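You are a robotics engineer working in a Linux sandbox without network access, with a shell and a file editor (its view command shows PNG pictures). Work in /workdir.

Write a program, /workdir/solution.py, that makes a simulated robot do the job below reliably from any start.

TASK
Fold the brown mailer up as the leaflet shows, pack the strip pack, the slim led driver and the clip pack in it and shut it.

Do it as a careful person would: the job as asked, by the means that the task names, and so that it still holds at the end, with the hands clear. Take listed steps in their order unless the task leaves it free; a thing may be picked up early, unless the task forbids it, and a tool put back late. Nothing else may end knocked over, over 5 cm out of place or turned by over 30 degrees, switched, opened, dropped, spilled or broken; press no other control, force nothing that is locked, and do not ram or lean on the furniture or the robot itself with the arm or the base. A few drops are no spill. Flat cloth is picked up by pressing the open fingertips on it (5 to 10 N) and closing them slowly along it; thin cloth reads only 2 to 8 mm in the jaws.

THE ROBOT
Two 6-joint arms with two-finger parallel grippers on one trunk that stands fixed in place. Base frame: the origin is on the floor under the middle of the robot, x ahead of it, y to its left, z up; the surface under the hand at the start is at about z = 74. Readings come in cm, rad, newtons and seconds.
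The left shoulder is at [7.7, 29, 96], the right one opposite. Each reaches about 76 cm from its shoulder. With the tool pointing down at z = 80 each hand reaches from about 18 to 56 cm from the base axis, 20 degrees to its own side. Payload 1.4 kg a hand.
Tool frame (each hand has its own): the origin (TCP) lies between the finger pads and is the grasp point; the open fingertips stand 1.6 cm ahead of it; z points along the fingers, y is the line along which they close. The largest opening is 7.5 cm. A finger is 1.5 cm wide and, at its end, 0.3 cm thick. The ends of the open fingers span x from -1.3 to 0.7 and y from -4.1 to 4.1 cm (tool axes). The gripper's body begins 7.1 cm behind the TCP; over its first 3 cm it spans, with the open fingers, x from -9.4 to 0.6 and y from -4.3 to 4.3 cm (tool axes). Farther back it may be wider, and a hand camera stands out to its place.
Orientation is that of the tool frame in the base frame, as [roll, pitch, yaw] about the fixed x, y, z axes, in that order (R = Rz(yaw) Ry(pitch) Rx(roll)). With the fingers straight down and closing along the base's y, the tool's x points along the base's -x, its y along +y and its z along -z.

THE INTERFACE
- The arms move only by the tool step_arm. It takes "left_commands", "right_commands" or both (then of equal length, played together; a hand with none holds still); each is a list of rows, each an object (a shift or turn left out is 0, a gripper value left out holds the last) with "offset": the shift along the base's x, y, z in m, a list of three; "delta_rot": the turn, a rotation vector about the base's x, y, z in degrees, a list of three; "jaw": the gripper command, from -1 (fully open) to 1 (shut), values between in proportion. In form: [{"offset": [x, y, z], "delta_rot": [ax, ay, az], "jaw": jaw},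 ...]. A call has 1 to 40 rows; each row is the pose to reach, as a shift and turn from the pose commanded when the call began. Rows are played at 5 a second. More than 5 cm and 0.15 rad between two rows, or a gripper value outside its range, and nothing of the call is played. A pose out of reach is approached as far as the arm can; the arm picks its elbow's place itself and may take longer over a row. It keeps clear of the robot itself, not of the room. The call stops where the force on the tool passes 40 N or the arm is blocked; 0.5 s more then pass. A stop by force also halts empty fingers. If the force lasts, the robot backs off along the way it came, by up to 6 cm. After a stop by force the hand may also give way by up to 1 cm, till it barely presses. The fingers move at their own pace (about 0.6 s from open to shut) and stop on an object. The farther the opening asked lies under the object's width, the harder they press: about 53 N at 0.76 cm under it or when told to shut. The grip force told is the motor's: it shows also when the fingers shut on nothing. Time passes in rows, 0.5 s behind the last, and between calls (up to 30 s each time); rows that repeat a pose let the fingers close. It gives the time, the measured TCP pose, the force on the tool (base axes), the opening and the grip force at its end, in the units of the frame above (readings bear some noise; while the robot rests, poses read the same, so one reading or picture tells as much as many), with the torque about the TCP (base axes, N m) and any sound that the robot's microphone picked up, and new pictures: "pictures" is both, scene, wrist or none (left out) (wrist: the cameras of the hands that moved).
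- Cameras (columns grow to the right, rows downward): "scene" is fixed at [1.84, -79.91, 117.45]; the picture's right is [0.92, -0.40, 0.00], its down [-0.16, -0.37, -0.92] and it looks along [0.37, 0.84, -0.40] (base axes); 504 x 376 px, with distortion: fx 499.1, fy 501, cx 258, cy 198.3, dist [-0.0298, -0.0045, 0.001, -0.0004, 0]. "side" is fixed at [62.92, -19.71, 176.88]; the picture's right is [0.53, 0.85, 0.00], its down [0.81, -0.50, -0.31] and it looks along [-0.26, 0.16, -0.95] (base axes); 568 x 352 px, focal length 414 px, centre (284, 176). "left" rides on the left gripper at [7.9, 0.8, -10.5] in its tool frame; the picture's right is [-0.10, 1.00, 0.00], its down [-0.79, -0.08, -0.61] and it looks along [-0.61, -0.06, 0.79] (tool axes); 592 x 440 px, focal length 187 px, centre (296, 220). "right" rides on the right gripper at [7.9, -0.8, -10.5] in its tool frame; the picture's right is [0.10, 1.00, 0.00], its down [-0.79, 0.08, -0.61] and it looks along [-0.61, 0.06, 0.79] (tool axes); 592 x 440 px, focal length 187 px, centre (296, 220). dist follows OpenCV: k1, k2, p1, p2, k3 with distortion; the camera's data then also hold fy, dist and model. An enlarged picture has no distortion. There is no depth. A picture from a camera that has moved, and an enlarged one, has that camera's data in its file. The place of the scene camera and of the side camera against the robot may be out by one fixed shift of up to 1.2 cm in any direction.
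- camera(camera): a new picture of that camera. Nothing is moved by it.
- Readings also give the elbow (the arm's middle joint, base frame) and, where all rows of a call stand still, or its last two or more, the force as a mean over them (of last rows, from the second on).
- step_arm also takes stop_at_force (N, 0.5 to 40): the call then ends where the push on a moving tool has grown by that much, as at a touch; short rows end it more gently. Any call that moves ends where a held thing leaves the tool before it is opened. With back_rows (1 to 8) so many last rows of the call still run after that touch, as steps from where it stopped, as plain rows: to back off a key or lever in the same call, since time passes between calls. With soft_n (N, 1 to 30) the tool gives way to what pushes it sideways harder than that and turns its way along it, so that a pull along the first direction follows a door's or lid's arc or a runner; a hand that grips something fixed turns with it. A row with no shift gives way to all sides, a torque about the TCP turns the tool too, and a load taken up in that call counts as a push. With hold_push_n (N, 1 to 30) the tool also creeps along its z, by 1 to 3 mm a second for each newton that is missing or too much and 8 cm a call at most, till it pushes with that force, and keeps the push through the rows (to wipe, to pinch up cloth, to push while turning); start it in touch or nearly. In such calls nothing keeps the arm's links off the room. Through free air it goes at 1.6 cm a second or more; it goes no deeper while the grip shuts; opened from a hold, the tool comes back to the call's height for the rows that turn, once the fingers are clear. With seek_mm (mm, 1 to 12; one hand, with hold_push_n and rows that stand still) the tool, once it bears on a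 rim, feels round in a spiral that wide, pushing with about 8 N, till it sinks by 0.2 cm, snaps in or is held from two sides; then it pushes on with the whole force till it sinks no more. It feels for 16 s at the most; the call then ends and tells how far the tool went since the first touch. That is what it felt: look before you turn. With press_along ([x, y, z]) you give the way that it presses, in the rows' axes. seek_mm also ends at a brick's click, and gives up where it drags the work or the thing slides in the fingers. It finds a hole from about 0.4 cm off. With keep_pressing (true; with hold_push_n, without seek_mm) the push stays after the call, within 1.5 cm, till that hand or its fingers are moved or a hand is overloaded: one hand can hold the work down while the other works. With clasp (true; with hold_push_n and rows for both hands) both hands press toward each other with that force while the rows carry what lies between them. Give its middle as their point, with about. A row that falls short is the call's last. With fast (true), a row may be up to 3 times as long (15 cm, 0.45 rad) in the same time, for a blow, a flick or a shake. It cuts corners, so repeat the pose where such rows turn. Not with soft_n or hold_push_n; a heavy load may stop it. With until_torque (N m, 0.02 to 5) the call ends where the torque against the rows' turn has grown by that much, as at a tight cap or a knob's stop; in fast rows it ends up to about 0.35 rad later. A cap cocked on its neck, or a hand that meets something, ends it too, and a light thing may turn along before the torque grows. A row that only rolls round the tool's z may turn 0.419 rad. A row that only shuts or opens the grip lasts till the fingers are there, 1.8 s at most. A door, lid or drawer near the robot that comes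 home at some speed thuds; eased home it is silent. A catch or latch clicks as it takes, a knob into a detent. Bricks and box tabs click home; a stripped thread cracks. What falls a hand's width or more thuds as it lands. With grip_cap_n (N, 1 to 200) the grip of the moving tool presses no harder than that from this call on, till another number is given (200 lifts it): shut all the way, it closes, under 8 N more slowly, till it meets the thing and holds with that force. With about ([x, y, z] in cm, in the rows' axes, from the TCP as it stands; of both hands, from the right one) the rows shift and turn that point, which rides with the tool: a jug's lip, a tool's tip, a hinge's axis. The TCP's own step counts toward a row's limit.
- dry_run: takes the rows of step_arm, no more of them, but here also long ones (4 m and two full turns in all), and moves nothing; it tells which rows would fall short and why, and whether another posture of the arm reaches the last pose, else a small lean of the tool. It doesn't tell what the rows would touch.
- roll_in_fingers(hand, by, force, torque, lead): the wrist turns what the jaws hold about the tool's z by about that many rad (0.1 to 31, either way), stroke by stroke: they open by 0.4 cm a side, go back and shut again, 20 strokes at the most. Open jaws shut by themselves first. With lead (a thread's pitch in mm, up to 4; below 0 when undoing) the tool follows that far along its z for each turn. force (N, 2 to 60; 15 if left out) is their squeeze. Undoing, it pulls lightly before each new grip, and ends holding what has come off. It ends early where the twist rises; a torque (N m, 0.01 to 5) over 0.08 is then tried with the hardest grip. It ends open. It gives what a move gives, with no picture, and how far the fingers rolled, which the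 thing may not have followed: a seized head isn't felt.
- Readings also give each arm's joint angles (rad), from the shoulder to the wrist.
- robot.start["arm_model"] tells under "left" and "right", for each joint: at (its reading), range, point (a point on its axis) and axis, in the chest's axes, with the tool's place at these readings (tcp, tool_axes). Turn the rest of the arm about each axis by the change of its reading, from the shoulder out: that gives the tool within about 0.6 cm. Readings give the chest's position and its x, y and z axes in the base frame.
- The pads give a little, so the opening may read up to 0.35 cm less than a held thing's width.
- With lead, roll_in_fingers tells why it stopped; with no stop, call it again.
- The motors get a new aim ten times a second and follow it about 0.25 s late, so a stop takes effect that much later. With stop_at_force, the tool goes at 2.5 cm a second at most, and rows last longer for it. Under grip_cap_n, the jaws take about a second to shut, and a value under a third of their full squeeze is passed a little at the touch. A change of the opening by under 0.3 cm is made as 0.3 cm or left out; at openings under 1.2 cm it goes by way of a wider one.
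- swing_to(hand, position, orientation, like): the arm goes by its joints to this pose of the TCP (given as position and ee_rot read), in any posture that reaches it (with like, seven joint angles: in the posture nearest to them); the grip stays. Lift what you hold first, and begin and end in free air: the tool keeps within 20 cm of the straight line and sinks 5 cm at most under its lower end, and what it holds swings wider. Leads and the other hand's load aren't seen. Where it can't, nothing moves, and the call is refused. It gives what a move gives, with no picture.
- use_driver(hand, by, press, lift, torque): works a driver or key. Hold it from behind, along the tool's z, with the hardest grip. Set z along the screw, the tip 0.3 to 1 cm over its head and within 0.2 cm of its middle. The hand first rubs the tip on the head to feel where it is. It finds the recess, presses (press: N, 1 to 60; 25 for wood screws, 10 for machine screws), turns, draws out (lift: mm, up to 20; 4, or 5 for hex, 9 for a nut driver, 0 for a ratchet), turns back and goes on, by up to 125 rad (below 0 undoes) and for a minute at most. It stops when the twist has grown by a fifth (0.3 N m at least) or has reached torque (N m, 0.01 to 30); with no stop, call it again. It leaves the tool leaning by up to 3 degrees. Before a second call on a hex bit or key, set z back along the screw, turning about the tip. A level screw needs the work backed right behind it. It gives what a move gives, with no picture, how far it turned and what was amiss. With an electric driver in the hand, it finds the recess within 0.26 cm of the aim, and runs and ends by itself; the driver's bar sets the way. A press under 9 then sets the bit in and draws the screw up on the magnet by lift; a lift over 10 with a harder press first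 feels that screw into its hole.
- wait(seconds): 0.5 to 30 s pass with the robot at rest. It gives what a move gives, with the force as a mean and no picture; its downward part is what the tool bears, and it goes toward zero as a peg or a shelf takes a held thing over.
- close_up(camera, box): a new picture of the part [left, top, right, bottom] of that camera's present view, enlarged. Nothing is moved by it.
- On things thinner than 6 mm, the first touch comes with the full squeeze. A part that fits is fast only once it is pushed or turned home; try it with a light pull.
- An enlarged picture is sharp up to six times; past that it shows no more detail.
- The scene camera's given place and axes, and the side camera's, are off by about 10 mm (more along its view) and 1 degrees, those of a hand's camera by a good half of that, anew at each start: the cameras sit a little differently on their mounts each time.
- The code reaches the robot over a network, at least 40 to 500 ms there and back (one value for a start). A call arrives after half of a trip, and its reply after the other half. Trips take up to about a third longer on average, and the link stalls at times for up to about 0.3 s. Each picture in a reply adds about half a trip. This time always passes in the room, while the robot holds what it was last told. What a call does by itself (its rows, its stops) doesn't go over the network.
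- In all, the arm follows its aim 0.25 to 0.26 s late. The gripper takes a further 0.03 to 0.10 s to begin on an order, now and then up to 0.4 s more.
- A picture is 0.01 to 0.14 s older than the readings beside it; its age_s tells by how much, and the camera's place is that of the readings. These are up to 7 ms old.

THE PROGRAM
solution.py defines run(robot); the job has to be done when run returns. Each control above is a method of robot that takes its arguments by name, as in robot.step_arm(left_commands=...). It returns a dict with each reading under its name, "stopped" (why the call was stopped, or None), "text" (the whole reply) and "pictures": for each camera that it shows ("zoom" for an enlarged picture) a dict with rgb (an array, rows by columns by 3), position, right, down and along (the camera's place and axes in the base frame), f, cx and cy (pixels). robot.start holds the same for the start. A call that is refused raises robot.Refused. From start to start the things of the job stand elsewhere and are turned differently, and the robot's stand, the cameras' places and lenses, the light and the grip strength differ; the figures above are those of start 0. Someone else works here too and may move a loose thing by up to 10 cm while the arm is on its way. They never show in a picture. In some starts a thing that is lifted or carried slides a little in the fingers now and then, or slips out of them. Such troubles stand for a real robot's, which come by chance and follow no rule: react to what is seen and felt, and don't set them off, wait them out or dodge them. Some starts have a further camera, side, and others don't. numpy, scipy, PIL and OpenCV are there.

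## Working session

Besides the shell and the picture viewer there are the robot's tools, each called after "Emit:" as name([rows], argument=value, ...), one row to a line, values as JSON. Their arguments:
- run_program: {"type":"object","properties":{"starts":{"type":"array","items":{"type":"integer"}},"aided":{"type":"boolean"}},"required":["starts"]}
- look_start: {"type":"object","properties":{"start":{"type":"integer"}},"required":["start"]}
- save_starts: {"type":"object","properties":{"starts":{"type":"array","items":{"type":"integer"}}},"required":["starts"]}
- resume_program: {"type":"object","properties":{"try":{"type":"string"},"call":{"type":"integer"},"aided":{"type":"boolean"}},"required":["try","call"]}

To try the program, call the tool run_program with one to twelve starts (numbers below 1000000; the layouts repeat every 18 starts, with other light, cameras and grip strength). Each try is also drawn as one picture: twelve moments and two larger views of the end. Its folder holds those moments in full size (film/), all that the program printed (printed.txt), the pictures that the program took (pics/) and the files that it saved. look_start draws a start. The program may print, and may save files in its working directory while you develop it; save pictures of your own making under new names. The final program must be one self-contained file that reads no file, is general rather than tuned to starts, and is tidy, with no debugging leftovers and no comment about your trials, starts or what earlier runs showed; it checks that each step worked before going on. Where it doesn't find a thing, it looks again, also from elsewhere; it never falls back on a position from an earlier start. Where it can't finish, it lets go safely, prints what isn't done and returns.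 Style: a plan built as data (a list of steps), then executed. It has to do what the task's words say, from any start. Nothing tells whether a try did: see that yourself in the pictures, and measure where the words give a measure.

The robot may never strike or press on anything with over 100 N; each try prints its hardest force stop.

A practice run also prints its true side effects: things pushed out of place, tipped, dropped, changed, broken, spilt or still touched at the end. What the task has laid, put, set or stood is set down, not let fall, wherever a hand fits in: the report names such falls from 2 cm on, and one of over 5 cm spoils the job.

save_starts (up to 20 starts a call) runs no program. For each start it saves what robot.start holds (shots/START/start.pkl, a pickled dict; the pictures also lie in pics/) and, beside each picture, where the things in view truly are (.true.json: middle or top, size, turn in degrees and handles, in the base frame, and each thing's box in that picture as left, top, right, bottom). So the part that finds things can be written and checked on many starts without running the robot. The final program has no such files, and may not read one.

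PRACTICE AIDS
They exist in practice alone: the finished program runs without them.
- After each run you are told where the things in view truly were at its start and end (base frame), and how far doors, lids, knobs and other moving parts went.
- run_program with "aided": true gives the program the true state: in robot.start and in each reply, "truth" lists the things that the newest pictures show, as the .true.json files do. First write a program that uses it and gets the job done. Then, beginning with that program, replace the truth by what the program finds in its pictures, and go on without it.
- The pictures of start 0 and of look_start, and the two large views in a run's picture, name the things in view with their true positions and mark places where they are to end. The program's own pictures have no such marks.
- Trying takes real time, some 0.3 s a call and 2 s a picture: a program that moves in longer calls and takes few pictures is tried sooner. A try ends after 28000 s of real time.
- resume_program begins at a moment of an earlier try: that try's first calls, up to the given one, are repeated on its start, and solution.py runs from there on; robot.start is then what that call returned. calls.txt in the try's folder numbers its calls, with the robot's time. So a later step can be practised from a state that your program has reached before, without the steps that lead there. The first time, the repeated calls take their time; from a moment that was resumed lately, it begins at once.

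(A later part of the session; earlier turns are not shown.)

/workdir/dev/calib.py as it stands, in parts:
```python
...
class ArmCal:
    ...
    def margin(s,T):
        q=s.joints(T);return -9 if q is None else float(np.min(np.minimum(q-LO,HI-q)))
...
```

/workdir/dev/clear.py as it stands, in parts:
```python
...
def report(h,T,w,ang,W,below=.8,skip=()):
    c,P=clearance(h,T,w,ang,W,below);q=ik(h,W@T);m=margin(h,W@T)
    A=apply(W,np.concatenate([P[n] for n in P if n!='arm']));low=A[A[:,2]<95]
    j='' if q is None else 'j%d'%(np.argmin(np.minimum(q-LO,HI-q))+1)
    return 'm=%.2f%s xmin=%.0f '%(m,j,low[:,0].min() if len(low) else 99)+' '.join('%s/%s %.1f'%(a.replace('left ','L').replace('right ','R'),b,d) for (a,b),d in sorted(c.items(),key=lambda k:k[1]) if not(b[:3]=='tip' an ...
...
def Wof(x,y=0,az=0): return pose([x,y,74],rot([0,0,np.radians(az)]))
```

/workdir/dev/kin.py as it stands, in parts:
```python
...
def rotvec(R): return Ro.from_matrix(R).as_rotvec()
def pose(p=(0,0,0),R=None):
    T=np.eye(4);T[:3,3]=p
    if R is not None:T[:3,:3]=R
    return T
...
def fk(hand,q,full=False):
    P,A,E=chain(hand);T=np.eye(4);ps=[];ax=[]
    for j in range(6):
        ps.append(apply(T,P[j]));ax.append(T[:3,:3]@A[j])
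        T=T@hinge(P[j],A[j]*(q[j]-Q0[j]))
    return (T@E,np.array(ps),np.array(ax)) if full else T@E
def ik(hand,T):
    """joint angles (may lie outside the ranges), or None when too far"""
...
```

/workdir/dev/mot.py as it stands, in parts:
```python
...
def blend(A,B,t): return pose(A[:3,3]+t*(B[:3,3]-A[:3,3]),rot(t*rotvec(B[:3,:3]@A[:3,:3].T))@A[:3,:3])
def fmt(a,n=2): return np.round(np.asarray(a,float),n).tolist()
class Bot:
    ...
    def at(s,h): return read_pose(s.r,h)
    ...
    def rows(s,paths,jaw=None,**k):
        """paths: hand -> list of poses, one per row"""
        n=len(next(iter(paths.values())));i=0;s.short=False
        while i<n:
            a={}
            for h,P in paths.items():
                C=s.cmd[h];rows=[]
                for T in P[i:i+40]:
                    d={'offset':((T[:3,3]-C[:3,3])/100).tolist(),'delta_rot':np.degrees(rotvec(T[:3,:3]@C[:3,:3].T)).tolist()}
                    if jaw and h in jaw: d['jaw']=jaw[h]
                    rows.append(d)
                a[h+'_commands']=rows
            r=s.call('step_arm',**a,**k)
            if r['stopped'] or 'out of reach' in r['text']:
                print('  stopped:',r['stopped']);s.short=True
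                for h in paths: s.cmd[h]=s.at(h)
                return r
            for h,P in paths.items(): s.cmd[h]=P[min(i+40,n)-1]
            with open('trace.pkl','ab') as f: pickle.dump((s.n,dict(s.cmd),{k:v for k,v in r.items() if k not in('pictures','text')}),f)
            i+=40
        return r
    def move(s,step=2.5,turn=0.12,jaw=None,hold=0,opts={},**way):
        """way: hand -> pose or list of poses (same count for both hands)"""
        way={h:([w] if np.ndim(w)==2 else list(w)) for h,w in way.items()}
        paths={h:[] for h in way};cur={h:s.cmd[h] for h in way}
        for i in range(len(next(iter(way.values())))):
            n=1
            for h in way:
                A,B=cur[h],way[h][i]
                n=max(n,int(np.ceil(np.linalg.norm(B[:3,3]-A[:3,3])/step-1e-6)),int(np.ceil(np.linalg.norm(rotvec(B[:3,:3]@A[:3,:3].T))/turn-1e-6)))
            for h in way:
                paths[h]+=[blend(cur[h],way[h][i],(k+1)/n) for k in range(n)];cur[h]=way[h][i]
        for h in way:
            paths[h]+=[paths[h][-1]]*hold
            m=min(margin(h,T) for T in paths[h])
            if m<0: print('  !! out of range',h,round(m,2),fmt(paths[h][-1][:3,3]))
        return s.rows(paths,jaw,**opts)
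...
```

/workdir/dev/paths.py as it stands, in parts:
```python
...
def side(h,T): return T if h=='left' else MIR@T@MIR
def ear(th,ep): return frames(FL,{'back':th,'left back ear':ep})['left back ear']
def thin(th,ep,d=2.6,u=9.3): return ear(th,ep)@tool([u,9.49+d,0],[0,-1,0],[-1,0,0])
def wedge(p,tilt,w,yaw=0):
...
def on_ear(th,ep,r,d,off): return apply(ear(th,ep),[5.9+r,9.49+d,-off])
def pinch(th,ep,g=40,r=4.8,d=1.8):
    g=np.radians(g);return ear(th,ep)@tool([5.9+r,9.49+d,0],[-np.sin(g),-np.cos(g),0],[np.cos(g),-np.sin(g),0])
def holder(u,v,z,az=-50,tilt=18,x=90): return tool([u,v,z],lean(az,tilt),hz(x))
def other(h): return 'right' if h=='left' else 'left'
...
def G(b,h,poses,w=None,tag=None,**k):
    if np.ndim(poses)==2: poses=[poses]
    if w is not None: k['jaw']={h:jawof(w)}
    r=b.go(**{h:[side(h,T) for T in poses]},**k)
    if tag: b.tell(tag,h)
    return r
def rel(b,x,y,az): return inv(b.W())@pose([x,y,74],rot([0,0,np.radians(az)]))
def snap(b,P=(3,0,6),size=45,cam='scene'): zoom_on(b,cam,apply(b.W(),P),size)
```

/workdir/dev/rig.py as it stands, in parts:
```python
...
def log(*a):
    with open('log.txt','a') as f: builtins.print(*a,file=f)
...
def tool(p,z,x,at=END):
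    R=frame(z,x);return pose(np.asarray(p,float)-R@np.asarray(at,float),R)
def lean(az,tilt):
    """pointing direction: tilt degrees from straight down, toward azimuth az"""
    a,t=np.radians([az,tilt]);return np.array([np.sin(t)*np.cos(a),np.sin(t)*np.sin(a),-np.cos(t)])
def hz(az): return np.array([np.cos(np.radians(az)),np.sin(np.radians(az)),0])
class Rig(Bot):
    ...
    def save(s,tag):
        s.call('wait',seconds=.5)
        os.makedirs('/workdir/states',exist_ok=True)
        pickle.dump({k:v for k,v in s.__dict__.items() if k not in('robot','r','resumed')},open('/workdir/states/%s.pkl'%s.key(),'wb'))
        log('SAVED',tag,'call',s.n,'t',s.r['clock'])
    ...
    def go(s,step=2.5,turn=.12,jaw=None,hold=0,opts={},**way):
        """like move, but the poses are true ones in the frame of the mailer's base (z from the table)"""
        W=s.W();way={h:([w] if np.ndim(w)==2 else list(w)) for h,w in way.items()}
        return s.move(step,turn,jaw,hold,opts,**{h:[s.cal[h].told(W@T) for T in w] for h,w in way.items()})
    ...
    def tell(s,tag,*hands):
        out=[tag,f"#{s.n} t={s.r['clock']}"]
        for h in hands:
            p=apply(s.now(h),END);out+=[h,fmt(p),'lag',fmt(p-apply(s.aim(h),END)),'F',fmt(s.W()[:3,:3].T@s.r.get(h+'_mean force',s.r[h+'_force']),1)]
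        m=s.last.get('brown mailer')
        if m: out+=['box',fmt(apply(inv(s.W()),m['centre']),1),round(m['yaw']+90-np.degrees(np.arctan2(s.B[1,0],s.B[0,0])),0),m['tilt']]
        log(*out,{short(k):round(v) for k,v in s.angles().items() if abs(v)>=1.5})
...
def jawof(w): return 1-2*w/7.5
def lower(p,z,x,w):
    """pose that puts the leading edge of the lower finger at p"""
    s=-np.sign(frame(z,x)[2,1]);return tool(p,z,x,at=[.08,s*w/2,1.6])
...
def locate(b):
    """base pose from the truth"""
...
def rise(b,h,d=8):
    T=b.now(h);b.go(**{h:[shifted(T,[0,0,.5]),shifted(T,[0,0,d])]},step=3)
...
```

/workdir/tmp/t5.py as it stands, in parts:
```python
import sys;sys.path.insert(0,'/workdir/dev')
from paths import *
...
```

```bash
cd /workdir
python3 - <<'E'
s=open('/workdir/dev/paths.py').read()
s=s.replace("def thin(th,ep,d=2.6,u=9.3): return ear(th,ep)@tool([u,9.49+d,0],[0,-1,0],[-1,0,0])",
"def thin(th,ep,d=2.6,u=9.3,g=0,back=0):\n    g=np.radians(g);return ear(th,ep)@tool([u,9.49+d,0],[-np.sin(g),-np.cos(g),0],[-np.cos(g),np.sin(g),0])@pose([0,0,-back])")
s=s.replace("def pinch(th,ep,g=40,r=4.8,d=1.8):","def pinch(th,ep,g=40,r=4.8,d=1.8,back=0):").replace("[np.cos(g),-np.sin(g),0])\ndef holder","[np.cos(g),-np.sin(g),0])@pose([0,0,-back])\ndef holder")
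open('/workdir/dev/paths.py','w').write(s)
E
cat > tmp/t6.py <<'E'
import sys;sys.path.insert(0,'/workdir/dev')
from paths import *
from clear import *
import builtins,re;print=builtins.print
R=lambda *a:re.sub(r'Lback ear/(fin|tip). -?0\.[01]','',report('left',*a))
for X in (29,37):
  W=Wof(X);print('X',X)
  for g,u,d in((18,9.3,2),(25,9,2)):
    for th,ep in((19,40),(45,42),(60,40),(72,35),(72,45)):
      print('  thin',g,th,ep,R(thin(th,ep,d,u,g),.2,{'back':th,'left back ear':ep},W,1.5))
  for g,r,d in((40,4.3,2),(46,4,2.5)):
    for th,ep,w,back in((66,0,3,4),(66,0,3,0),(66,0,.2,0),(66,8,.2,0),(90,0,.2,0),(130,-20,.2,0),(172,-40,.2,0)):
      print('  pinch',g,th,ep,w,back,R(pinch(th,ep,g,r,d,back),w,{'back':th,'left back ear':ep},W,1.2))
E
python3 tmp/t6.py
```

```text
X 29
  thin 18 19 40 m=0.71j5 xmin=30    
  thin 18 45 42 m=0.68j3 xmin=25    
  thin 18 60 40 m=0.44j3 xmin=23    
  thin 18 72 35 m=0.31j3 xmin=19     table/cam 0.8 Lwing/fin+ 1.2
  thin 18 72 45 m=0.23j3 xmin=16    
  thin 25 19 40 m=0.73j5 xmin=31     Lwing/fin+ 0.6 Lwing/rail 1.3
  thin 25 45 42 m=0.82j3 xmin=26     Lwing/fin+ 0.8 Lwing/rail 1.4
  thin 25 60 40 m=0.55j3 xmin=24     Lwing/fin+ 0.6 Lwing/rail 1.3
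  thin 25 72 35 m=0.39j3 xmin=21     Lwing/fin+ 0.2 Lwing/rail 1.0
  thin 25 72 45 m=0.32j3 xmin=19     Lwing/fin+ 1.0
  pinch 40 66 0 3 4 m=0.54j6 xmin=33 
  pinch 40 66 0 3 0 m=0.42j6 xmin=32 table/fin- -0.1 table/rail 0.3
  pinch 40 66 0 0.2 0 m=0.42j6 xmin=32     table/rail 0.3 table/fin- 0.4
  pinch 40 66 8 0.2 0 m=0.18j6 xmin=30     table/rail 1.2 table/fin- 1.2
  pinch 40 90 0 0.2 0 m=0.40j6 xmin=30    
  pinch 40 130 -20 0.2 0 m=0.51j3 xmin=22    
  pinch 40 172 -40 0.2 0 m=0.13j3 xmin=14    
  pinch 46 66 0 3 4 m=0.51j6 xmin=33 
  pinch 46 66 0 3 0 m=0.41j6 xmin=32 table/fin- 0.7
  pinch 46 66 0 0.2 0 m=0.41j6 xmin=32    
  pinch 46 66 8 0.2 0 m=0.20j6 xmin=30    
  pinch 46 90 0 0.2 0 m=0.39j6 xmin=30    
  pinch 46 130 -20 0.2 0 m=0.45j3 xmin=21    
  pinch 46 172 -40 0.2 0 m=0.02j4 xmin=12    
X 37
  thin 18 19 40 m=0.71j5 xmin=38    
  thin 18 45 42 m=0.83j5 xmin=33    
  thin 18 60 40 m=0.79j3 xmin=32    
  thin 18 72 35 m=0.64j3 xmin=27     table/cam 0.8 Lwing/fin+ 1.2
  thin 18 72 45 m=0.55j3 xmin=25    
  thin 25 19 40 m=0.49j4 xmin=39     Lwing/fin+ 0.6 Lwing/rail 1.3
  thin 25 45 42 m=0.85j5 xmin=34     Lwing/fin+ 0.8 Lwing/rail 1.4
  thin 25 60 40 m=0.87j5 xmin=32     Lwing/fin+ 0.6 Lwing/rail 1.3
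  thin 25 72 35 m=0.74j3 xmin=31     Lwing/fin+ 0.2 Lwing/rail 1.0
  thin 25 72 45 m=0.65j3 xmin=28     Lwing/fin+ 1.0
  pinch 40 66 0 3 4 m=0.33j4 xmin=41 
  pinch 40 66 0 3 0 m=0.43j6 xmin=40 table/fin- -0.1 table/rail 0.3
  pinch 40 66 0 0.2 0 m=0.43j6 xmin=40     table/rail 0.3 table/fin- 0.4
  pinch 40 66 8 0.2 0 m=0.20j6 xmin=38     table/rail 1.2 table/fin- 1.2
  pinch 40 90 0 0.2 0 m=0.42j6 xmin=38    
  pinch 40 130 -20 0.2 0 m=0.76j5 xmin=30    
  pinch 40 172 -40 0.2 0 m=0.44j3 xmin=22    
  pinch 46 66 0 3 4 m=0.30j4 xmin=41 
  pinch 46 66 0 3 0 m=0.42j6 xmin=40 table/fin- 0.7
  pinch 46 66 0 0.2 0 m=0.42j6 xmin=40    
  pinch 46 66 8 0.2 0 m=0.22j6 xmin=38    
  pinch 46 90 0 0.2 0 m=0.41j6 xmin=38    
  pinch 46 130 -20 0.2 0 m=0.80j3 xmin=29    
  pinch 46 172 -40 0.2 0 m=0.38j3 xmin=20    
```

```bash
cd /workdir; cat > solution.py <<'E'
import sys;sys.path.insert(0,'/workdir/dev')
from paths import *
def run(robot):
    b=Rig(robot);h='left';o=other(h);s=SIDE[h];locate(b)
    T=lambda th,ep,back=0:thin(th,ep,2,9,22,back)
    P=lambda th,ep,back=0:pinch(th,ep,46,3.7,2.1,back)
    G(b,h,[T(19,24,6),T(19,26,2.5),T(19,36,0)],3,'in',step=1.2)
    G(b,h,T(19,36),0,'grip',hold=3);log(b.r[h+'_width'])
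    rise(b,o,10)
    G(b,o,[holder(-2,20,12),P(68,0,9)],3,step=4)
    G(b,h,[T(30,42),T(45,42),T(60,42),T(73,42)],0,'raised',step=1,hold=1)
    G(b,o,[P(68,0,4),P(68,0)],3,'in',step=1.2)
    G(b,o,P(68,0),0,'pinch',hold=3);log(b.r[o+'_width'])
    snap(b)
    G(b,h,T(70,35),3,hold=3);G(b,h,T(70,30,7),3,'released',step=2)
    G(b,o,P(92,0),0,'up',step=1,hold=1);locate(b)
    G(b,h,[P(90,15,8),P(90,15,2),P(90,10,0)],4,'in',step=2)
    G(b,h,P(90,5),0,'pinch',hold=3);log(b.r[h+'_width'])
    b.save('both')
    M=rel(b,45,0,0);b.go(**{k:M@side(k,P(92,0)) for k in SIDE},step=1.5,hold=1);b.tell('moved',h,o);locate(b)
    for th,ep in((110,-8),(130,-20),(150,-30),(175,-40),(150,-30),(120,-10),(92,0)): b.go(**{k:side(k,P(th,ep)) for k in SIDE},step=1);b.tell('wall %d'%th,h,o)
    b.go(**{k:side(k,P(92,0)) for k in SIDE},jaw={k:jawof(3) for k in SIDE},hold=3);b.go(**{k:side(k,P(92,0,7)) for k in SIDE});b.tell('released')
    b.save('back done')
E
```

```text
(no output)
```

Emit:
resume_program(try="024_start2", call=27, aided=true)

```text
start 2: the program ran to its end; ended at 117 s after 26 calls; force stops 0; side effects: none; picture: runs/026_start2/film.png
truly, at the start (base frame, cm): brown mailer middle [36.3, 6.1, 74.1], turned -97.0 degrees; strip pack middle [26.1, -25.4, 74.8], turned -113.0 degrees; brown mailer inside top [36.7, 6.0, 74.3], turned -97.0 degrees; slim led driver middle [41.6, 39.9, 74.9], turned -89.0 degrees; clip pack middle [58.9, 34.8, 74.8], turned 174.0 degrees; brown mailer right front ear middle [25.9, -4.9, 74.1], turned to -0.0 degrees (shut 90.0, open 0.0); blue plug middle [26.3, 65.8, 74.7], turned -90.0 degrees; brown mailer right outer wall middle [34.8, -7.0, 74.1], turned to -0.0 degrees (shut 90.0, open 0.0);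 brown mailer right wall top middle [34.4, -10.7, 74.1], turned to 0.0 degrees (shut 90.0, open 0.0); brown mailer right inner wall middle [33.9, -14.3, 74.1], turned to 0.0 degrees (shut 90.0, open 0.0); brown mailer front wall middle [27.2, 7.1, 74.1], turned to 0.0 degrees (shut 90.0, open 0.0); blue test lead middle [40.7, 65.7, 74.3]; brown mailer right back ear middle [44.0, -7.0, 74.1], turned to 0.0 degrees (shut 90.0, open 0.0); brown mailer back wall middle [45.5, 5.0, 74.1], turned to -0.0 degrees (shut 90.0, open 0.0); brown mailer left front ear middle [28.7, 19.2, 74.1], turned to -0.0 degrees (shut 90.0, open 0.0); brown mailer right lid wing middle [53.3, -7.2, 74.1], turned to 0.0 degrees (shut 90.0, open 0.0)
truly, at the end (base frame, cm): brown mailer middle [34.2, -1.9, 74.2], turned -82.0 degrees; strip pack middle [25.9, -26.6, 74.8], turned -119.0 degrees; brown mailer inside top [34.6, -1.9, 74.3], turned -82.0 degrees; slim led driver middle [41.6, 39.9, 74.9], turned -89.0 degrees; clip pack middle [58.9, 34.8, 74.8], turned 174.0 degrees; brown mailer left back ear middle [40.7, 11.0, 76.6], turned to 20.8 degrees (shut 90.0, open 0.0); brown mailer right back ear middle [44.4, -12.8, 75.8], turned to 0.1 degrees (shut 90.0, open 0.0); brown mailer left wall top middle [31.9, 14.8, 74.2], turned to -0.0 degrees (shut 90.0, open 0.0); brown mailer left inner wall middle [31.5, 18.4, 74.2], turned to -0.0 degrees (shut 90.0, open 0.0); brown mailer right wall top middle [36.5, -18.7, 74.2], turned to 0.0 degrees (shut 90.0, open 0.0); brown mailer left outer wall middle [32.4, 11.2, 74.2], turned to 0.0 degrees (shut 90.0, open 0.0); brown mailer right inner wall middle [37.0, -22.3, 74.2], turned to 0.0 degrees (shut 90.0, open 0.0); brown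 mailer right outer wall middle [36.0, -15.0, 74.2], turned to 0.2 degrees (shut 90.0, open 0.0); brown mailer right lid wing middle [52.2, -10.8, 80.5], turned to 0.0 degrees (shut 90.0, open 0.0); brown mailer left lid wing middle [49.2, 11.4, 80.5], turned to 0.0 degrees (shut 90.0, open 0.0); brown mailer left front ear middle [23.5, 8.9, 74.2], turned to 0.4 degrees (shut 90.0, open 0.0)
truly, parts that move: brown mailer right front ear turns from 90 (shut) to 0 (open) degrees: -0 at the start, -0 to 0.1 on the way, 0.1 at the end; brown mailer right outer wall turns from 90 (shut) to 0 (open) degrees: -0 at the start, -0 to 0.3 on the way, 0.2 at the end; brown mailer right wall top turns from 90 (shut) to 0 (open) degrees: 0 at the start, 0 to 0 on the way, 0 at the end; brown mailer right inner wall turns from 90 (shut) to 0 (open) degrees: 0 at the start, 0 to 0 on the way, 0 at the end; brown mailer front wall turns from 90 (shut) to 0 (open) degrees: 0 at the start, 0 to 1 on the way, 1 at the end; brown mailer right back ear turns from 90 (shut) to 0 (open) degrees: 0 at the start, 0 to 0.1 on the way, 0.1 at the end; brown mailer back wall turns from 90 (shut) to 0 (open) degrees: -0 at the start, -0 to 71.7 on the way, 31.1 at the end; brown mailer left front ear turns from 90 (shut) to 0 (open) degrees: -0 at the start, -0 to 0.4 on the way, 0.4 at the end
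```

```bash
cd /workdir; ./L
```

```text
/workdir/runs/026_start2/
state off by [0.0, -0.02, 0.03, 0.0, 0.0, 0.02, 0.02]
resumed /workdir/states/69.3_44.11_17.71_80.08_33.18_-2.3_76.22.pkl
box at [36.88, -0.2] -0.9
in #28 t=72.0 left [8.36, 11.15, 2.21] lag [-0.09, 0.04, -0.05] F [5.3, -0.0, -2.0] box [0.0, 0.0, 0.1] -0.0 0 {'Lbe': 22, 'back': 19}
grip #29 t=73.7 left [8.39, 11.06, 2.38] lag [-0.06, -0.05, 0.12] F [2.2, 0.8, 0.7] box [0.0, 0.0, 0.1] -0.0 0 {'Lbe': 36, 'back': 19}
0.19
  !! out of range right -1.05 [46.33, -19.64, 84.29]
  note #31: ['right hand out of reach, approached as far as the arm can: row 13 (row 13: joint 6 at its end (1 is at the shoulder); short by 0.4 cm and 0.087 rad)']
  stopped: None
raised #32 t=81.9 left [5.28, 10.87, 3.52] lag [-0.25, -0.1, 0.03] F [2.1, 0.7, -1.0] box [0.0, -0.3, 0.2] 2.0 0 {'Lbe': 40, 'back': 72}
  !! out of range right -1.05 [44.07, -13.14, 78.47]
  note #33: ['right hand out of reach, approached as far as the arm can: row 1 (row 1: joint 6 at its end (1 is at the shoulder); short by 0.6 cm and 0.122 rad)']
  stopped: None
in #33 t=82.8 right [1.81, -18.81, 10.67] lag [0.0, 0.0, 0.0] F [0.5, 0.8, 0.8] box [0.0, -0.3, 0.2] 2.0 0 {'Lbe': 40, 'back': 72}
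  !! out of range right -1.01 [44.07, -13.14, 78.47]
  note #34: ['right hand out of reach, approached as far as the arm can: row 1 (row 1: joint 6 at its end (1 is at the shoulder); short by 0.7 cm and 0.122 rad)']
  stopped: None
pinch #34 t=83.8 right [1.73, -18.75, 10.54] lag [0.0, 0.0, 0.0] F [-2.0, -0.3, 1.0] box [0.0, -0.3, 0.2] 2.0 0 {'Lbe': 40, 'back': 72}
0.0
released #38 t=87.8 left [3.87, 16.84, 6.86] lag [0.0, -0.0, -0.11] F [1.6, -0.9, -2.9] box [-2.7, -1.7, 0.1] 9.0 0 {'Lbe': 22}
  !! out of range right -1.03 [42.29, -13.09, 79.3]
  note #39: ['right hand out of reach, approached as far as the arm can: row 1 (row 1: joint 6 at its end (1 is at the shoulder); short by 0.5 cm and 0.105 rad)']
  stopped: None
up #39 t=88.7 right [1.74, -18.65, 10.53] lag [0.0, 0.0, 0.0] F [-2.7, -1.0, 1.0] box [-2.7, -1.7, 0.1] 9.0 0 {'Lbe': 22}
box at [34.17, -1.93] 7.9
  !! out of range left -0.24 [37.4, 11.4, 79.64]
  note #40: ['left hand out of reach, approached as far as the arm can: row 25 (row 25: joint 6 at its end (1 is at the shoulder); short by 1.5 cm and 0.052 rad)']
  stopped: None
in #40 t=94.4 left [3.97, 17.02, 9.49] lag [0.0, 0.0, 0.0] F [-0.6, -0.4, 1.5] box [0.0, 0.0, 0.1] 0.0 0 {'Lbe': 22}
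  !! out of range left -0.02 [37.7, 11.49, 79.59]
  note #41: ['left hand out of reach, approached as far as the arm can: row 2 (row 2: joint 6 at its end (1 is at the shoulder); short by 1.1 cm and 0.017 rad)']
  stopped: None
pinch #41 t=95.6 left [4.68, 15.3, 7.29] lag [0.0, 0.0, 0.0] F [-2.3, 0.8, 0.8] box [0.0, 0.0, 0.1] 0.0 0 {'Lbe': 22}
0.0
SAVED both call 42 t 96.8
  !! out of range right -1.02 [50.53, -12.81, 79.26]
  note #43: ['right hand out of reach, approached as far as the arm can: row 1 (row 1: joint 6 at its end (1 is at the shoulder); short by 0.8 cm and 0.105 rad)']
  stopped: None
moved #43 t=97.8 left [5.53, 14.98, 7.11] lag [0.0, 0.0, 0.0] F [-0.3, -0.5, 3.4] right [1.84, -17.27, 10.56] lag [0.0, 0.0, 0.0] F [0.2, 0.3, 1.4] box [0.0, 0.0, 0.1] 0.0 0 {'Lbe': 22}
box at [34.17, -1.93] 7.9
  !! out of range right -1.02 [40.43, -13.89, 79.16]
  note #44: ['right hand out of reach, approached as far as the arm can: row 1 (row 1: joint 6 at its end (1 is at the shoulder); short by 0.4 cm and 0.122 rad)']
  stopped: None
wall 110 #44 t=98.8 left [5.52, 14.85, 6.96] lag [0.0, 0.0, 0.0] F [-0.1, 0.1, 1.9] right [1.86, -17.1, 10.55] lag [0.0, 0.0, 0.0] F [0.3, 0.6, 1.1] box [0.0, 0.0, 0.1] 0.0 0 {'Lbe': 22}
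  !! out of range right -1.07 [39.41, -13.79, 79.12]
  note #45: ['right hand out of reach, approached as far as the arm can: row 1 (row 1: joint 6 at its end (1 is at the shoulder); short by 0.3 cm and 0.122 rad)']
  stopped: None
wall 130 #45 t=99.7 left [5.38, 14.7, 6.93] lag [0.0, 0.0, 0.0] F [-0.2, 0.7, 1.4] right [1.81, -16.97, 10.45] lag [0.0, 0.0, 0.0] F [0.6, -0.4, 0.0] box [0.0, 0.0, 0.1] 0.0 0 {'Lbe': 22}
wall 150 #46 t=105.5 left [3.22, 11.25, 2.84] lag [-0.0, -0.06, -0.06] F [1.6, -0.3, 0.9] right [3.38, -11.13, 3.18] lag [0.16, 0.18, 0.28] F [-1.5, 0.4, 2.7] box [0.0, 0.0, 0.1] 0.0 0 {'Lbe': 22, 'back': 31}
  !! out of range left -0.03 [33.29, 9.88, 77.56]
wall 175 #47 t=107.0 left [2.36, 10.99, 1.88] lag [0.02, -0.1, 0.07] F [1.4, -0.1, 3.1] right [2.52, -11.0, 2.02] lag [0.19, 0.1, 0.21] F [0.4, -0.9, 3.0] box [0.0, 0.0, 0.1] 0.0 0 {'Lbe': 22, 'back': 31}
wall 150 #48 t=108.6 left [3.26, 11.32, 2.83] lag [0.04, 0.01, -0.06] F [-0.8, 1.1, 1.0] right [3.5, -11.35, 3.02] lag [0.28, -0.04, 0.13] F [-0.7, 1.2, 1.2] box [0.0, 0.0, 0.1] 0.0 0 {'Lbe': 22, 'back': 31}
wall 120 #49 t=110.6 left [4.36, 11.52, 3.44] lag [-0.01, -0.04, -0.08] F [-1.6, 0.3, -0.2] right [4.66, -11.56, 3.64] lag [0.29, -0.01, 0.12] F [-2.6, 1.1, 1.1] box [0.0, 0.0, 0.1] 0.0 0 {'Lbe': 22}
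wall 92 #50 t=112.3 left [5.81, 11.57, 3.71] lag [0.04, -0.02, -0.12] F [-2.2, -0.6, 2.7] right [5.95, -11.49, 4.11] lag [0.18, 0.1, 0.27] F [-3.6, 0.6, 2.3] box [0.0, 0.0, 0.1] 0.0 0 {'Lbe': 22, 'back': 31}
released #52 t=115.4 box [0.0, 0.0, 0.2] 0.0 0 {'Lbe': 21}
SAVED back done call 53 t 116.6
```

```bash
cd /workdir; python3 - <<'E'
s=open('dev/mot.py').read()
s=s.replace("""            for h in way:
                A,B=cur[h],way[h][i]
                n=max(n,int(np.ceil(np.linalg.norm(B[:3,3]-A[:3,3])/step-1e-6)),int(np.ceil(np.linalg.norm(rotvec(B[:3,:3]@A[:3,:3].T))/turn-1e-6)))
            for h in way:
                paths[h]+=[blend(cur[h],way[h][i],(k+1)/n) for k in range(n)];cur[h]=way[h][i]
""","""            seg={h:glide(h,cur[h],way[h][i]) for h in way}
            for h in way:
                A,B=cur[h],way[h][i];R=[seg[h](t)[:3,:3] for t in np.linspace(0,1,7)]
                n=max(n,int(np.ceil(np.linalg.norm(B[:3,3]-A[:3,3])/step-1e-6)),int(np.ceil(6*max(np.linalg.norm(rotvec(b@a.T)) for a,b in zip(R,R[1:]))/turn-1e-6)))
            for h in way:
                paths[h]+=[seg[h]((k+1)/n) for k in range(n)];cur[h]=way[h][i]
""")
s=s.replace("def fmt(a,n=2)","""def glide(h,A,B):
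    qa,qb=ik(h,A),ik(h,B)
    if qa is None or qb is None or np.linalg.norm(rotvec(B[:3,:3]@A[:3,:3].T))<1: return lambda t:blend(A,B,t)
    return lambda t:pose(A[:3,3]+t*(B[:3,3]-A[:3,3]),fk(h,qa+t*(qb-qa))[:3,:3])
class Short(Exception): pass
def fmt(a,n=2)""")
s=s.replace("""                for h in paths: s.cmd[h]=s.at(h)
                return r""","""                for h in paths: s.cmd[h]=s.at(h)
                if 'stop_at_force' not in k: raise Short()
                return r""")
s=s.replace("if m<0: print('  !! out of range',h,round(m,2),fmt(paths[h][-1][:3,3]))","if m<-.02: print('  !! out of range',h,round(m,2),fmt(paths[h][-1][:3,3]));raise Short()")
open('dev/mot.py','w').write(s)
E
cat >> dev/paths.py <<'E'
def guarded(f):
    def run(robot):
        b=Rig(robot)
        try: f(b)
        except Short: log('ABORT');b.tell('at','left','right');snap(b)
    return run
E
sed -i 's/^def run(robot):/@guarded\ndef run(b):/; s/b=Rig(robot);//' solution.py; head -8 solution.py
```

```text
import sys;sys.path.insert(0,'/workdir/dev')
from paths import *
@guarded
def run(b):
    h='left';o=other(h);s=SIDE[h];locate(b)
    T=lambda th,ep,back=0:thin(th,ep,2,9,22,back)
    P=lambda th,ep,back=0:pinch(th,ep,46,3.7,2.1,back)
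    G(b,h,[T(19,24,6),T(19,26,2.5),T(19,36,0)],3,'in',step=1.2)
```

Emit:
resume_program(try="024_start2", call=27, aided=true)

```text
start 2: the program ran to its end; ended at 124 s after 26 calls; force stops 0; side effects: none; picture: runs/027_start2/film.png
truly, at the start (base frame, cm): brown mailer middle [36.3, 6.1, 74.1], turned -97.0 degrees; strip pack middle [26.1, -25.4, 74.8], turned -113.0 degrees; brown mailer inside top [36.7, 6.0, 74.3], turned -97.0 degrees; slim led driver middle [41.6, 39.9, 74.9], turned -89.0 degrees; clip pack middle [58.9, 34.8, 74.8], turned 174.0 degrees; brown mailer right front ear middle [25.9, -4.9, 74.1], turned to -0.0 degrees (shut 90.0, open 0.0); blue plug middle [26.3, 65.8, 74.7], turned -90.0 degrees; brown mailer right outer wall middle [34.8, -7.0, 74.1], turned to -0.0 degrees (shut 90.0, open 0.0); brown mailer right wall top middle [34.4, -10.7, 74.1], turned to 0.0 degrees (shut 90.0, open 0.0); brown mailer right inner wall middle [33.9, -14.3, 74.1], turned to 0.0 degrees (shut 90.0, open 0.0); brown mailer front wall middle [27.2, 7.1, 74.1], turned to 0.0 degrees (shut 90.0, open 0.0); blue test lead middle [40.7, 65.7, 74.3]; brown mailer right back ear middle [44.0, -7.0, 74.1], turned to 0.0 degrees (shut 90.0, open 0.0); brown mailer back wall middle [45.5, 5.0, 74.1], turned to -0.0 degrees (shut 90.0, open 0.0); brown mailer left front ear middle [28.7, 19.2, 74.1], turned to -0.0 degrees (shut 90.0, open 0.0); brown mailer right lid wing middle [53.3, -7.2, 74.1], turned to 0.0 degrees (shut 90.0, open 0.0)
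truly, at the end (base frame, cm): brown mailer middle [44.4, 0.0, 74.1], turned -92.0 degrees; strip pack middle [25.9, -26.6, 74.8], turned -119.0 degrees; brown mailer inside top [44.8, 0.0, 74.3], turned -92.0 degrees; slim led driver middle [41.6, 39.9, 74.9], turned -89.0 degrees; clip pack middle [58.9, 34.8, 74.8], turned 174.0 degrees; brown mailer right lid wing middle [52.2, -11.4, 86.4], turned to 0.0 degrees (shut 90.0, open 0.0); brown mailer left lid wing middle [52.8, 11.0, 86.4], turned to 0.0 degrees (shut 90.0, open 0.0); brown mailer right back ear middle [51.0, -12.3, 77.2], turned to -8.9 degrees (shut 90.0, open 0.0); brown mailer left back ear middle [51.4, 11.9, 77.3], turned to -3.5 degrees (shut 90.0, open 0.0); brown mailer left wall top middle [44.9, 16.9, 74.2], turned to -0.0 degrees (shut 90.0, open 0.0); brown mailer left inner wall middle [45.0, 20.5, 74.2], turned to -0.1 degrees (shut 90.0, open 0.0); brown mailer right wall top middle [44.0, -16.9, 74.2], turned to -0.0 degrees (shut 90.0, open 0.0); brown mailer right inner wall middle [43.9, -20.5, 74.2], turned to -0.0 degrees (shut 90.0, open 0.0); brown mailer left outer wall middle [44.8, 13.2, 74.2], turned to 0.1 degrees (shut 90.0, open 0.0); brown mailer right outer wall middle [44.1, -13.2, 74.2], turned to 0.1 degrees (shut 90.0, open 0.0); brown mailer lid middle [52.5, -0.2, 86.4], turned to -0.1 degrees (shut 90.0, open 0.0)
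truly, parts that move: brown mailer right front ear turns from 90 (shut) to 0 (open) degrees: -0 at the start, -0 to 0.7 on the way, 0.7 at the end; brown mailer right outer wall turns from 90 (shut) to 0 (open) degrees: -0 at the start, -0 to 1.3 on the way, 0.1 at the end; brown mailer right wall top turns from 90 (shut) to 0 (open) degrees: 0 at the start, 0 to 0 on the way, -0 at the end; brown mailer right inner wall turns from 90 (shut) to 0 (open) degrees: 0 at the start, 0 to 0 on the way, -0 at the end; brown mailer front wall turns from 90 (shut) to 0 (open) degrees: 0 at the start, 0 to 1 on the way, 1 at the end; brown mailer right back ear turns from 90 (shut) to 0 (open) degrees: 0 at the start, -36.7 to 2.4 on the way, -8.9 at the end; brown mailer back wall turns from 90 (shut) to 0 (open) degrees: -0 at the start, -0 to 144.9 on the way, 81.8 at the end; brown mailer left front ear turns from 90 (shut) to 0 (open) degrees: -0 at the start, -0 to 0.2 on the way, 0.2 at the end
```

```bash
cd /workdir; ./L
```

```text
/workdir/runs/027_start2/
state off by [0.0, -0.02, 0.03, 0.0, 0.0, 0.02, 0.02]
resumed /workdir/states/69.3_44.11_17.71_80.08_33.18_-2.3_76.22.pkl
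box at [36.88, -0.2] -0.9
in #28 t=72.0 left [8.36, 11.15, 2.21] lag [-0.09, 0.04, -0.05] F [5.3, -0.0, -2.0] box [0.0, 0.0, 0.1] -0.0 0 {'Lbe': 22, 'back': 19}
grip #29 t=73.7 left [8.39, 11.06, 2.38] lag [-0.06, -0.05, 0.12] F [2.2, 0.8, 0.7] box [0.0, 0.0, 0.1] -0.0 0 {'Lbe': 36, 'back': 19}
0.19
raised #32 t=86.3 left [5.26, 10.82, 3.49] lag [-0.26, -0.15, 0.0] F [-0.0, 1.1, 2.7] box [-0.1, -0.3, 0.2] 2.0 0 {'Lbe': 40, 'back': 72}
in #33 t=88.9 right [7.24, -11.7, 3.6] lag [-0.05, -0.11, 0.04] F [1.2, 0.1, 0.5] box [-0.1, -0.3, 0.2] 2.0 0 {'Lbe': 40, 'back': 72}
pinch #34 t=90.6 right [7.46, -11.73, 3.47] lag [0.17, -0.14, -0.1] F [-2.4, -0.2, 1.6] box [0.0, -0.4, 0.1] 2.0 0 {'Lbe': 40, 'Rbe': 2, 'back': 71}
0.22
released #38 t=94.6 left [3.85, 16.85, 6.84] lag [-0.01, 0.01, -0.12] F [0.6, -0.8, -2.6] box [-0.3, -0.3, 0.2] 2.0 1 {'Rbe': 2, 'Lbe': 22, 'back': 67}
up #39 t=96.3 right [5.61, -11.55, 3.94] lag [-0.16, 0.04, 0.11] F [2.9, -1.4, -1.0] box [-0.6, -0.2, 0.4] 2.0 2 {'Rbe': 2, 'Lbe': 22, 'back': 88}
box at [36.28, -0.37] 0.9
in #40 t=102.8 left [5.63, 11.66, 3.84] lag [0.09, 0.11, 0.0] F [-2.9, -0.3, 2.3] box [0.0, 0.1, 0.4] 0.0 2 {'Lbe': 22, 'Rbe': 2, 'back': 88}
pinch #41 t=104.4 left [5.8, 11.7, 3.84] lag [0.08, 0.12, 0.01] F [-2.2, -0.3, 1.2] box [0.0, -0.0, 0.4] 0.0 2 {'Lbe': 5, 'Rbe': 2, 'back': 88}
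0.19
SAVED both call 42 t 105.6
moved #43 t=107.9 left [14.69, 11.81, 3.82] lag [0.01, 0.07, -0.01] F [-3.8, 0.2, 1.7] right [14.18, -11.42, 3.99] lag [-0.14, 0.01, 0.15] F [-5.0, 0.9, 0.8] box [8.5, 0.3, 0.4] -2.0 2 {'back': 90}
box at [44.8, 0.07] -0.6
wall 110 #44 t=109.2 left [4.88, 11.61, 3.63] lag [-0.03, 0.04, -0.08] F [4.5, 0.2, 0.5] right [4.84, -11.51, 3.73] lag [-0.07, 0.06, 0.02] F [3.7, 0.2, -2.0] box [-0.3, 0.0, 0.3] 1.0 1 {'Lbe': -8, 'Rbe': -6, 'back': 108}
wall 130 #45 t=110.8 left [4.01, 11.47, 3.37] lag [-0.06, 0.01, -0.07] F [2.4, 0.0, -0.1] right [3.88, -11.39, 3.46] lag [-0.19, 0.07, 0.03] F [1.5, 0.6, -1.0] box [-0.4, 0.0, 0.2] 1.0 1 {'Lbe': -19, 'Rbe': -18, 'back': 128}
wall 150 #46 t=112.3 left [3.14, 11.28, 3.0] lag [-0.08, -0.03, 0.11] F [3.3, 2.6, 0.8] right [2.96, -11.23, 3.0] lag [-0.26, 0.08, 0.1] F [1.9, -2.4, -2.9] box [-0.5, 0.0, 0.3] 1.0 1 {'Lbe': -29, 'Rbe': -28}
wall 175 #47 t=113.9 left [2.82, 10.95, 3.31] lag [0.49, -0.15, 1.5] F [-2.7, 13.3, 22.1] right [2.63, -10.81, 3.28] lag [0.3, 0.29, 1.48] F [-6.4, -14.6, 22.8] box [-0.5, 0.0, 0.6] 1.0 5 {'Lbe': -35, 'Rbe': -37}
wall 150 #48 t=115.4 left [3.64, 11.48, 2.87] lag [0.42, 0.18, -0.02] F [-2.7, -4.0, 2.1] right [3.53, -11.44, 2.88] lag [0.31, -0.13, -0.01] F [-2.2, 4.4, 1.6] box [-0.2, 0.0, 0.2] 1.0 0 {'Lbe': -29, 'Rbe': -28, 'back': 145}
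wall 120 #49 t=117.3 left [4.55, 11.76, 3.2] lag [0.19, 0.2, -0.32] F [-1.8, -4.2, 0.6] right [4.62, -11.66, 3.24] lag [0.26, -0.1, -0.28] F [-4.1, 4.3, 3.2] box [-0.1, -0.1, 0.2] 1.0 0 {'Lbe': -11, 'Rbe': -10, 'back': 119}
wall 92 #50 t=119.0 left [5.83, 11.7, 3.53] lag [0.06, 0.11, -0.3] F [0.8, -2.6, 1.4] right [5.88, -11.75, 3.59] lag [0.11, -0.16, -0.25] F [-4.2, 1.8, 2.3] box [-0.1, -0.1, 0.2] 1.0 0 {'back': 93}
released #52 t=122.3 box [-0.4, -0.1, 0.1] -1.0 0 {'Rbe': -9, 'Lbe': -4}
SAVED back done call 53 t 123.6
```

```bash
cd /workdir
cat > solution.py <<'E'
import sys;sys.path.insert(0,'/workdir/dev')
from paths import *
@guarded
def run(b):
    locate(b);h='left'
    b.go(left=tool([-8,10,16],lean(0,20),hz(180)),right=tool([-8,-22,16],lean(0,20),hz(180)),step=4)
    W=b.W()
    for tilt in (42,50):
      for az in (0,-20):
        for cx in (90,-90):
          for y in (5,9):
            out=[]
            for x in (27,28.5,30,31.5,33,34.5):
                T=lower([x,y,74.1],lean(az,tilt),hz(az+cx),2)
                if margin(h,T)<0: out.append('J');continue
                t=b.dry(h,T);out.append('.' if 'body' in t else '?' if 'short' in t else 'ok')
                if out[-1]=='ok': break
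            log(tilt,az,cx,y,x,out,round(margin(h,T),2))
    log(t)
E
```

```text
(no output)
```

Emit:
resume_program(try="027_start2", call=53, aided=true)

```text
start 2: the program ran to its end; ended at 139 s after 49 calls; force stops 0; side effects: none; picture: runs/028_start2/film.png
truly, at the start (base frame, cm): brown mailer middle [36.3, 6.1, 74.1], turned -97.0 degrees; strip pack middle [26.1, -25.4, 74.8], turned -113.0 degrees; brown mailer inside top [36.7, 6.0, 74.3], turned -97.0 degrees; slim led driver middle [41.6, 39.9, 74.9], turned -89.0 degrees; clip pack middle [58.9, 34.8, 74.8], turned 174.0 degrees; brown mailer right front ear middle [25.9, -4.9, 74.1], turned to -0.0 degrees (shut 90.0, open 0.0); blue plug middle [26.3, 65.8, 74.7], turned -90.0 degrees; brown mailer right outer wall middle [34.8, -7.0, 74.1], turned to -0.0 degrees (shut 90.0, open 0.0); brown mailer right wall top middle [34.4, -10.7, 74.1], turned to 0.0 degrees (shut 90.0, open 0.0); brown mailer right inner wall middle [33.9, -14.3, 74.1], turned to 0.0 degrees (shut 90.0, open 0.0); brown mailer front wall middle [27.2, 7.1, 74.1], turned to 0.0 degrees (shut 90.0, open 0.0); blue test lead middle [40.7, 65.7, 74.3]; brown mailer right back ear middle [44.0, -7.0, 74.1], turned to 0.0 degrees (shut 90.0, open 0.0); brown mailer back wall middle [45.5, 5.0, 74.1], turned to -0.0 degrees (shut 90.0, open 0.0); brown mailer left front ear middle [28.7, 19.2, 74.1], turned to -0.0 degrees (shut 90.0, open 0.0); brown mailer right lid wing middle [53.3, -7.2, 74.1], turned to 0.0 degrees (shut 90.0, open 0.0)
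truly, at the end (base frame, cm): brown mailer middle [44.4, 0.0, 74.1], turned -92.0 degrees; strip pack middle [25.9, -26.6, 74.8], turned -119.0 degrees; brown mailer inside top [44.8, 0.0, 74.3], turned -92.0 degrees; slim led driver middle [41.6, 39.9, 74.9], turned -89.0 degrees; clip pack middle [58.9, 34.8, 74.8], turned 174.0 degrees; brown mailer left front ear middle [35.7, 12.4, 74.2], turned to 0.3 degrees (shut 90.0, open 0.0); brown mailer left lid wing middle [52.8, 11.0, 86.4], turned to 0.0 degrees (shut 90.0, open 0.0); brown mailer left outer wall middle [44.8, 13.2, 74.2], turned to 0.1 degrees (shut 90.0, open 0.0); brown mailer right inner wall middle [43.9, -20.5, 74.2], turned to -0.0 degrees (shut 90.0, open 0.0); brown mailer front wall middle [35.2, 0.3, 74.2], turned to 0.8 degrees (shut 90.0, open 0.0); brown mailer right front ear middle [35.0, -11.9, 74.2], turned to 0.6 degrees (shut 90.0, open 0.0); brown mailer lid middle [52.5, -0.2, 86.4], turned to -0.1 degrees (shut 90.0, open 0.0); brown mailer right wall top middle [44.0, -16.9, 74.2], turned to -0.0 degrees (shut 90.0, open 0.0); brown mailer left wall top middle [44.9, 16.9, 74.2], turned to -0.0 degrees (shut 90.0, open 0.0); brown mailer right lid wing middle [52.2, -11.4, 86.4], turned to 0.0 degrees (shut 90.0, open 0.0); brown mailer left back ear middle [51.4, 11.9, 77.3], turned to -3.5 degrees (shut 90.0, open 0.0)
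truly, parts that move: brown mailer right front ear turns from 90 (shut) to 0 (open) degrees: -0 at the start, -0 to 0.7 on the way, 0.6 at the end; brown mailer right outer wall turns from 90 (shut) to 0 (open) degrees: -0 at the start, -0 to 1.3 on the way, 0.1 at the end; brown mailer right wall top turns from 90 (shut) to 0 (open) degrees: 0 at the start, 0 to 0 on the way, -0 at the end; brown mailer right inner wall turns from 90 (shut) to 0 (open) degrees: 0 at the start, 0 to 0 on the way, -0 at the end; brown mailer front wall turns from 90 (shut) to 0 (open) degrees: 0 at the start, 0 to 1 on the way, 0.8 at the end; brown mailer right back ear turns from 90 (shut) to 0 (open) degrees: 0 at the start, -36.7 to 2.4 on the way, -8.9 at the end; brown mailer back wall turns from 90 (shut) to 0 (open) degrees: -0 at the start, -0 to 144.9 on the way, 81.8 at the end; brown mailer left front ear turns from 90 (shut) to 0 (open) degrees: -0 at the start, -0 to 0.3 on the way, 0.3 at the end
```

```bash
cd /workdir; ./L
```

```text
/workdir/runs/028_start2/
state off by [0.0, 0.03, 0.0, -0.03, -0.02, 0.01, 0.0]
resumed /workdir/states/123.6_50.39_17.84_84.09_49.93_-17.83_83.85.pkl
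box at [44.43, 0.0] -1.5
42 0 90 5 30 ['.', '.', 'ok'] 0.8
42 0 90 9 30 ['.', '.', 'ok'] 0.62
42 0 -90 5 34.5 ['J', 'J', 'J', 'J', 'J', 'J'] -0.24
42 0 -90 9 34.5 ['J', 'J', 'J', 'J', 'J', 'J'] -0.14
42 -20 90 5 30 ['.', '.', 'ok'] 0.55
42 -20 90 9 30 ['.', '.', 'ok'] 0.39
42 -20 -90 5 30 ['.', '.', 'ok'] 0.1
42 -20 -90 9 30 ['.', '.', 'ok'] 0.18
50 0 90 5 33 ['.', '.', '.', '.', 'ok'] 0.77
50 0 90 9 33 ['.', '.', '.', '.', 'ok'] 0.62
50 0 -90 5 34.5 ['J', 'J', 'J', 'J', 'J', 'J'] -0.23
50 0 -90 9 34.5 ['J', 'J', 'J', 'J', 'J', 'J'] -0.12
50 -20 90 5 34.5 ['.', '.', '.', '.', '.', 'ok'] 0.55
50 -20 90 9 34.5 ['.', '.', '.', '.', '.', 'ok'] 0.4
50 -20 -90 5 31.5 ['.', '.', '.', 'ok'] 0.16
50 -20 -90 9 31.5 ['.', '.', '.', 'ok'] 0.15
every row is in reach
```

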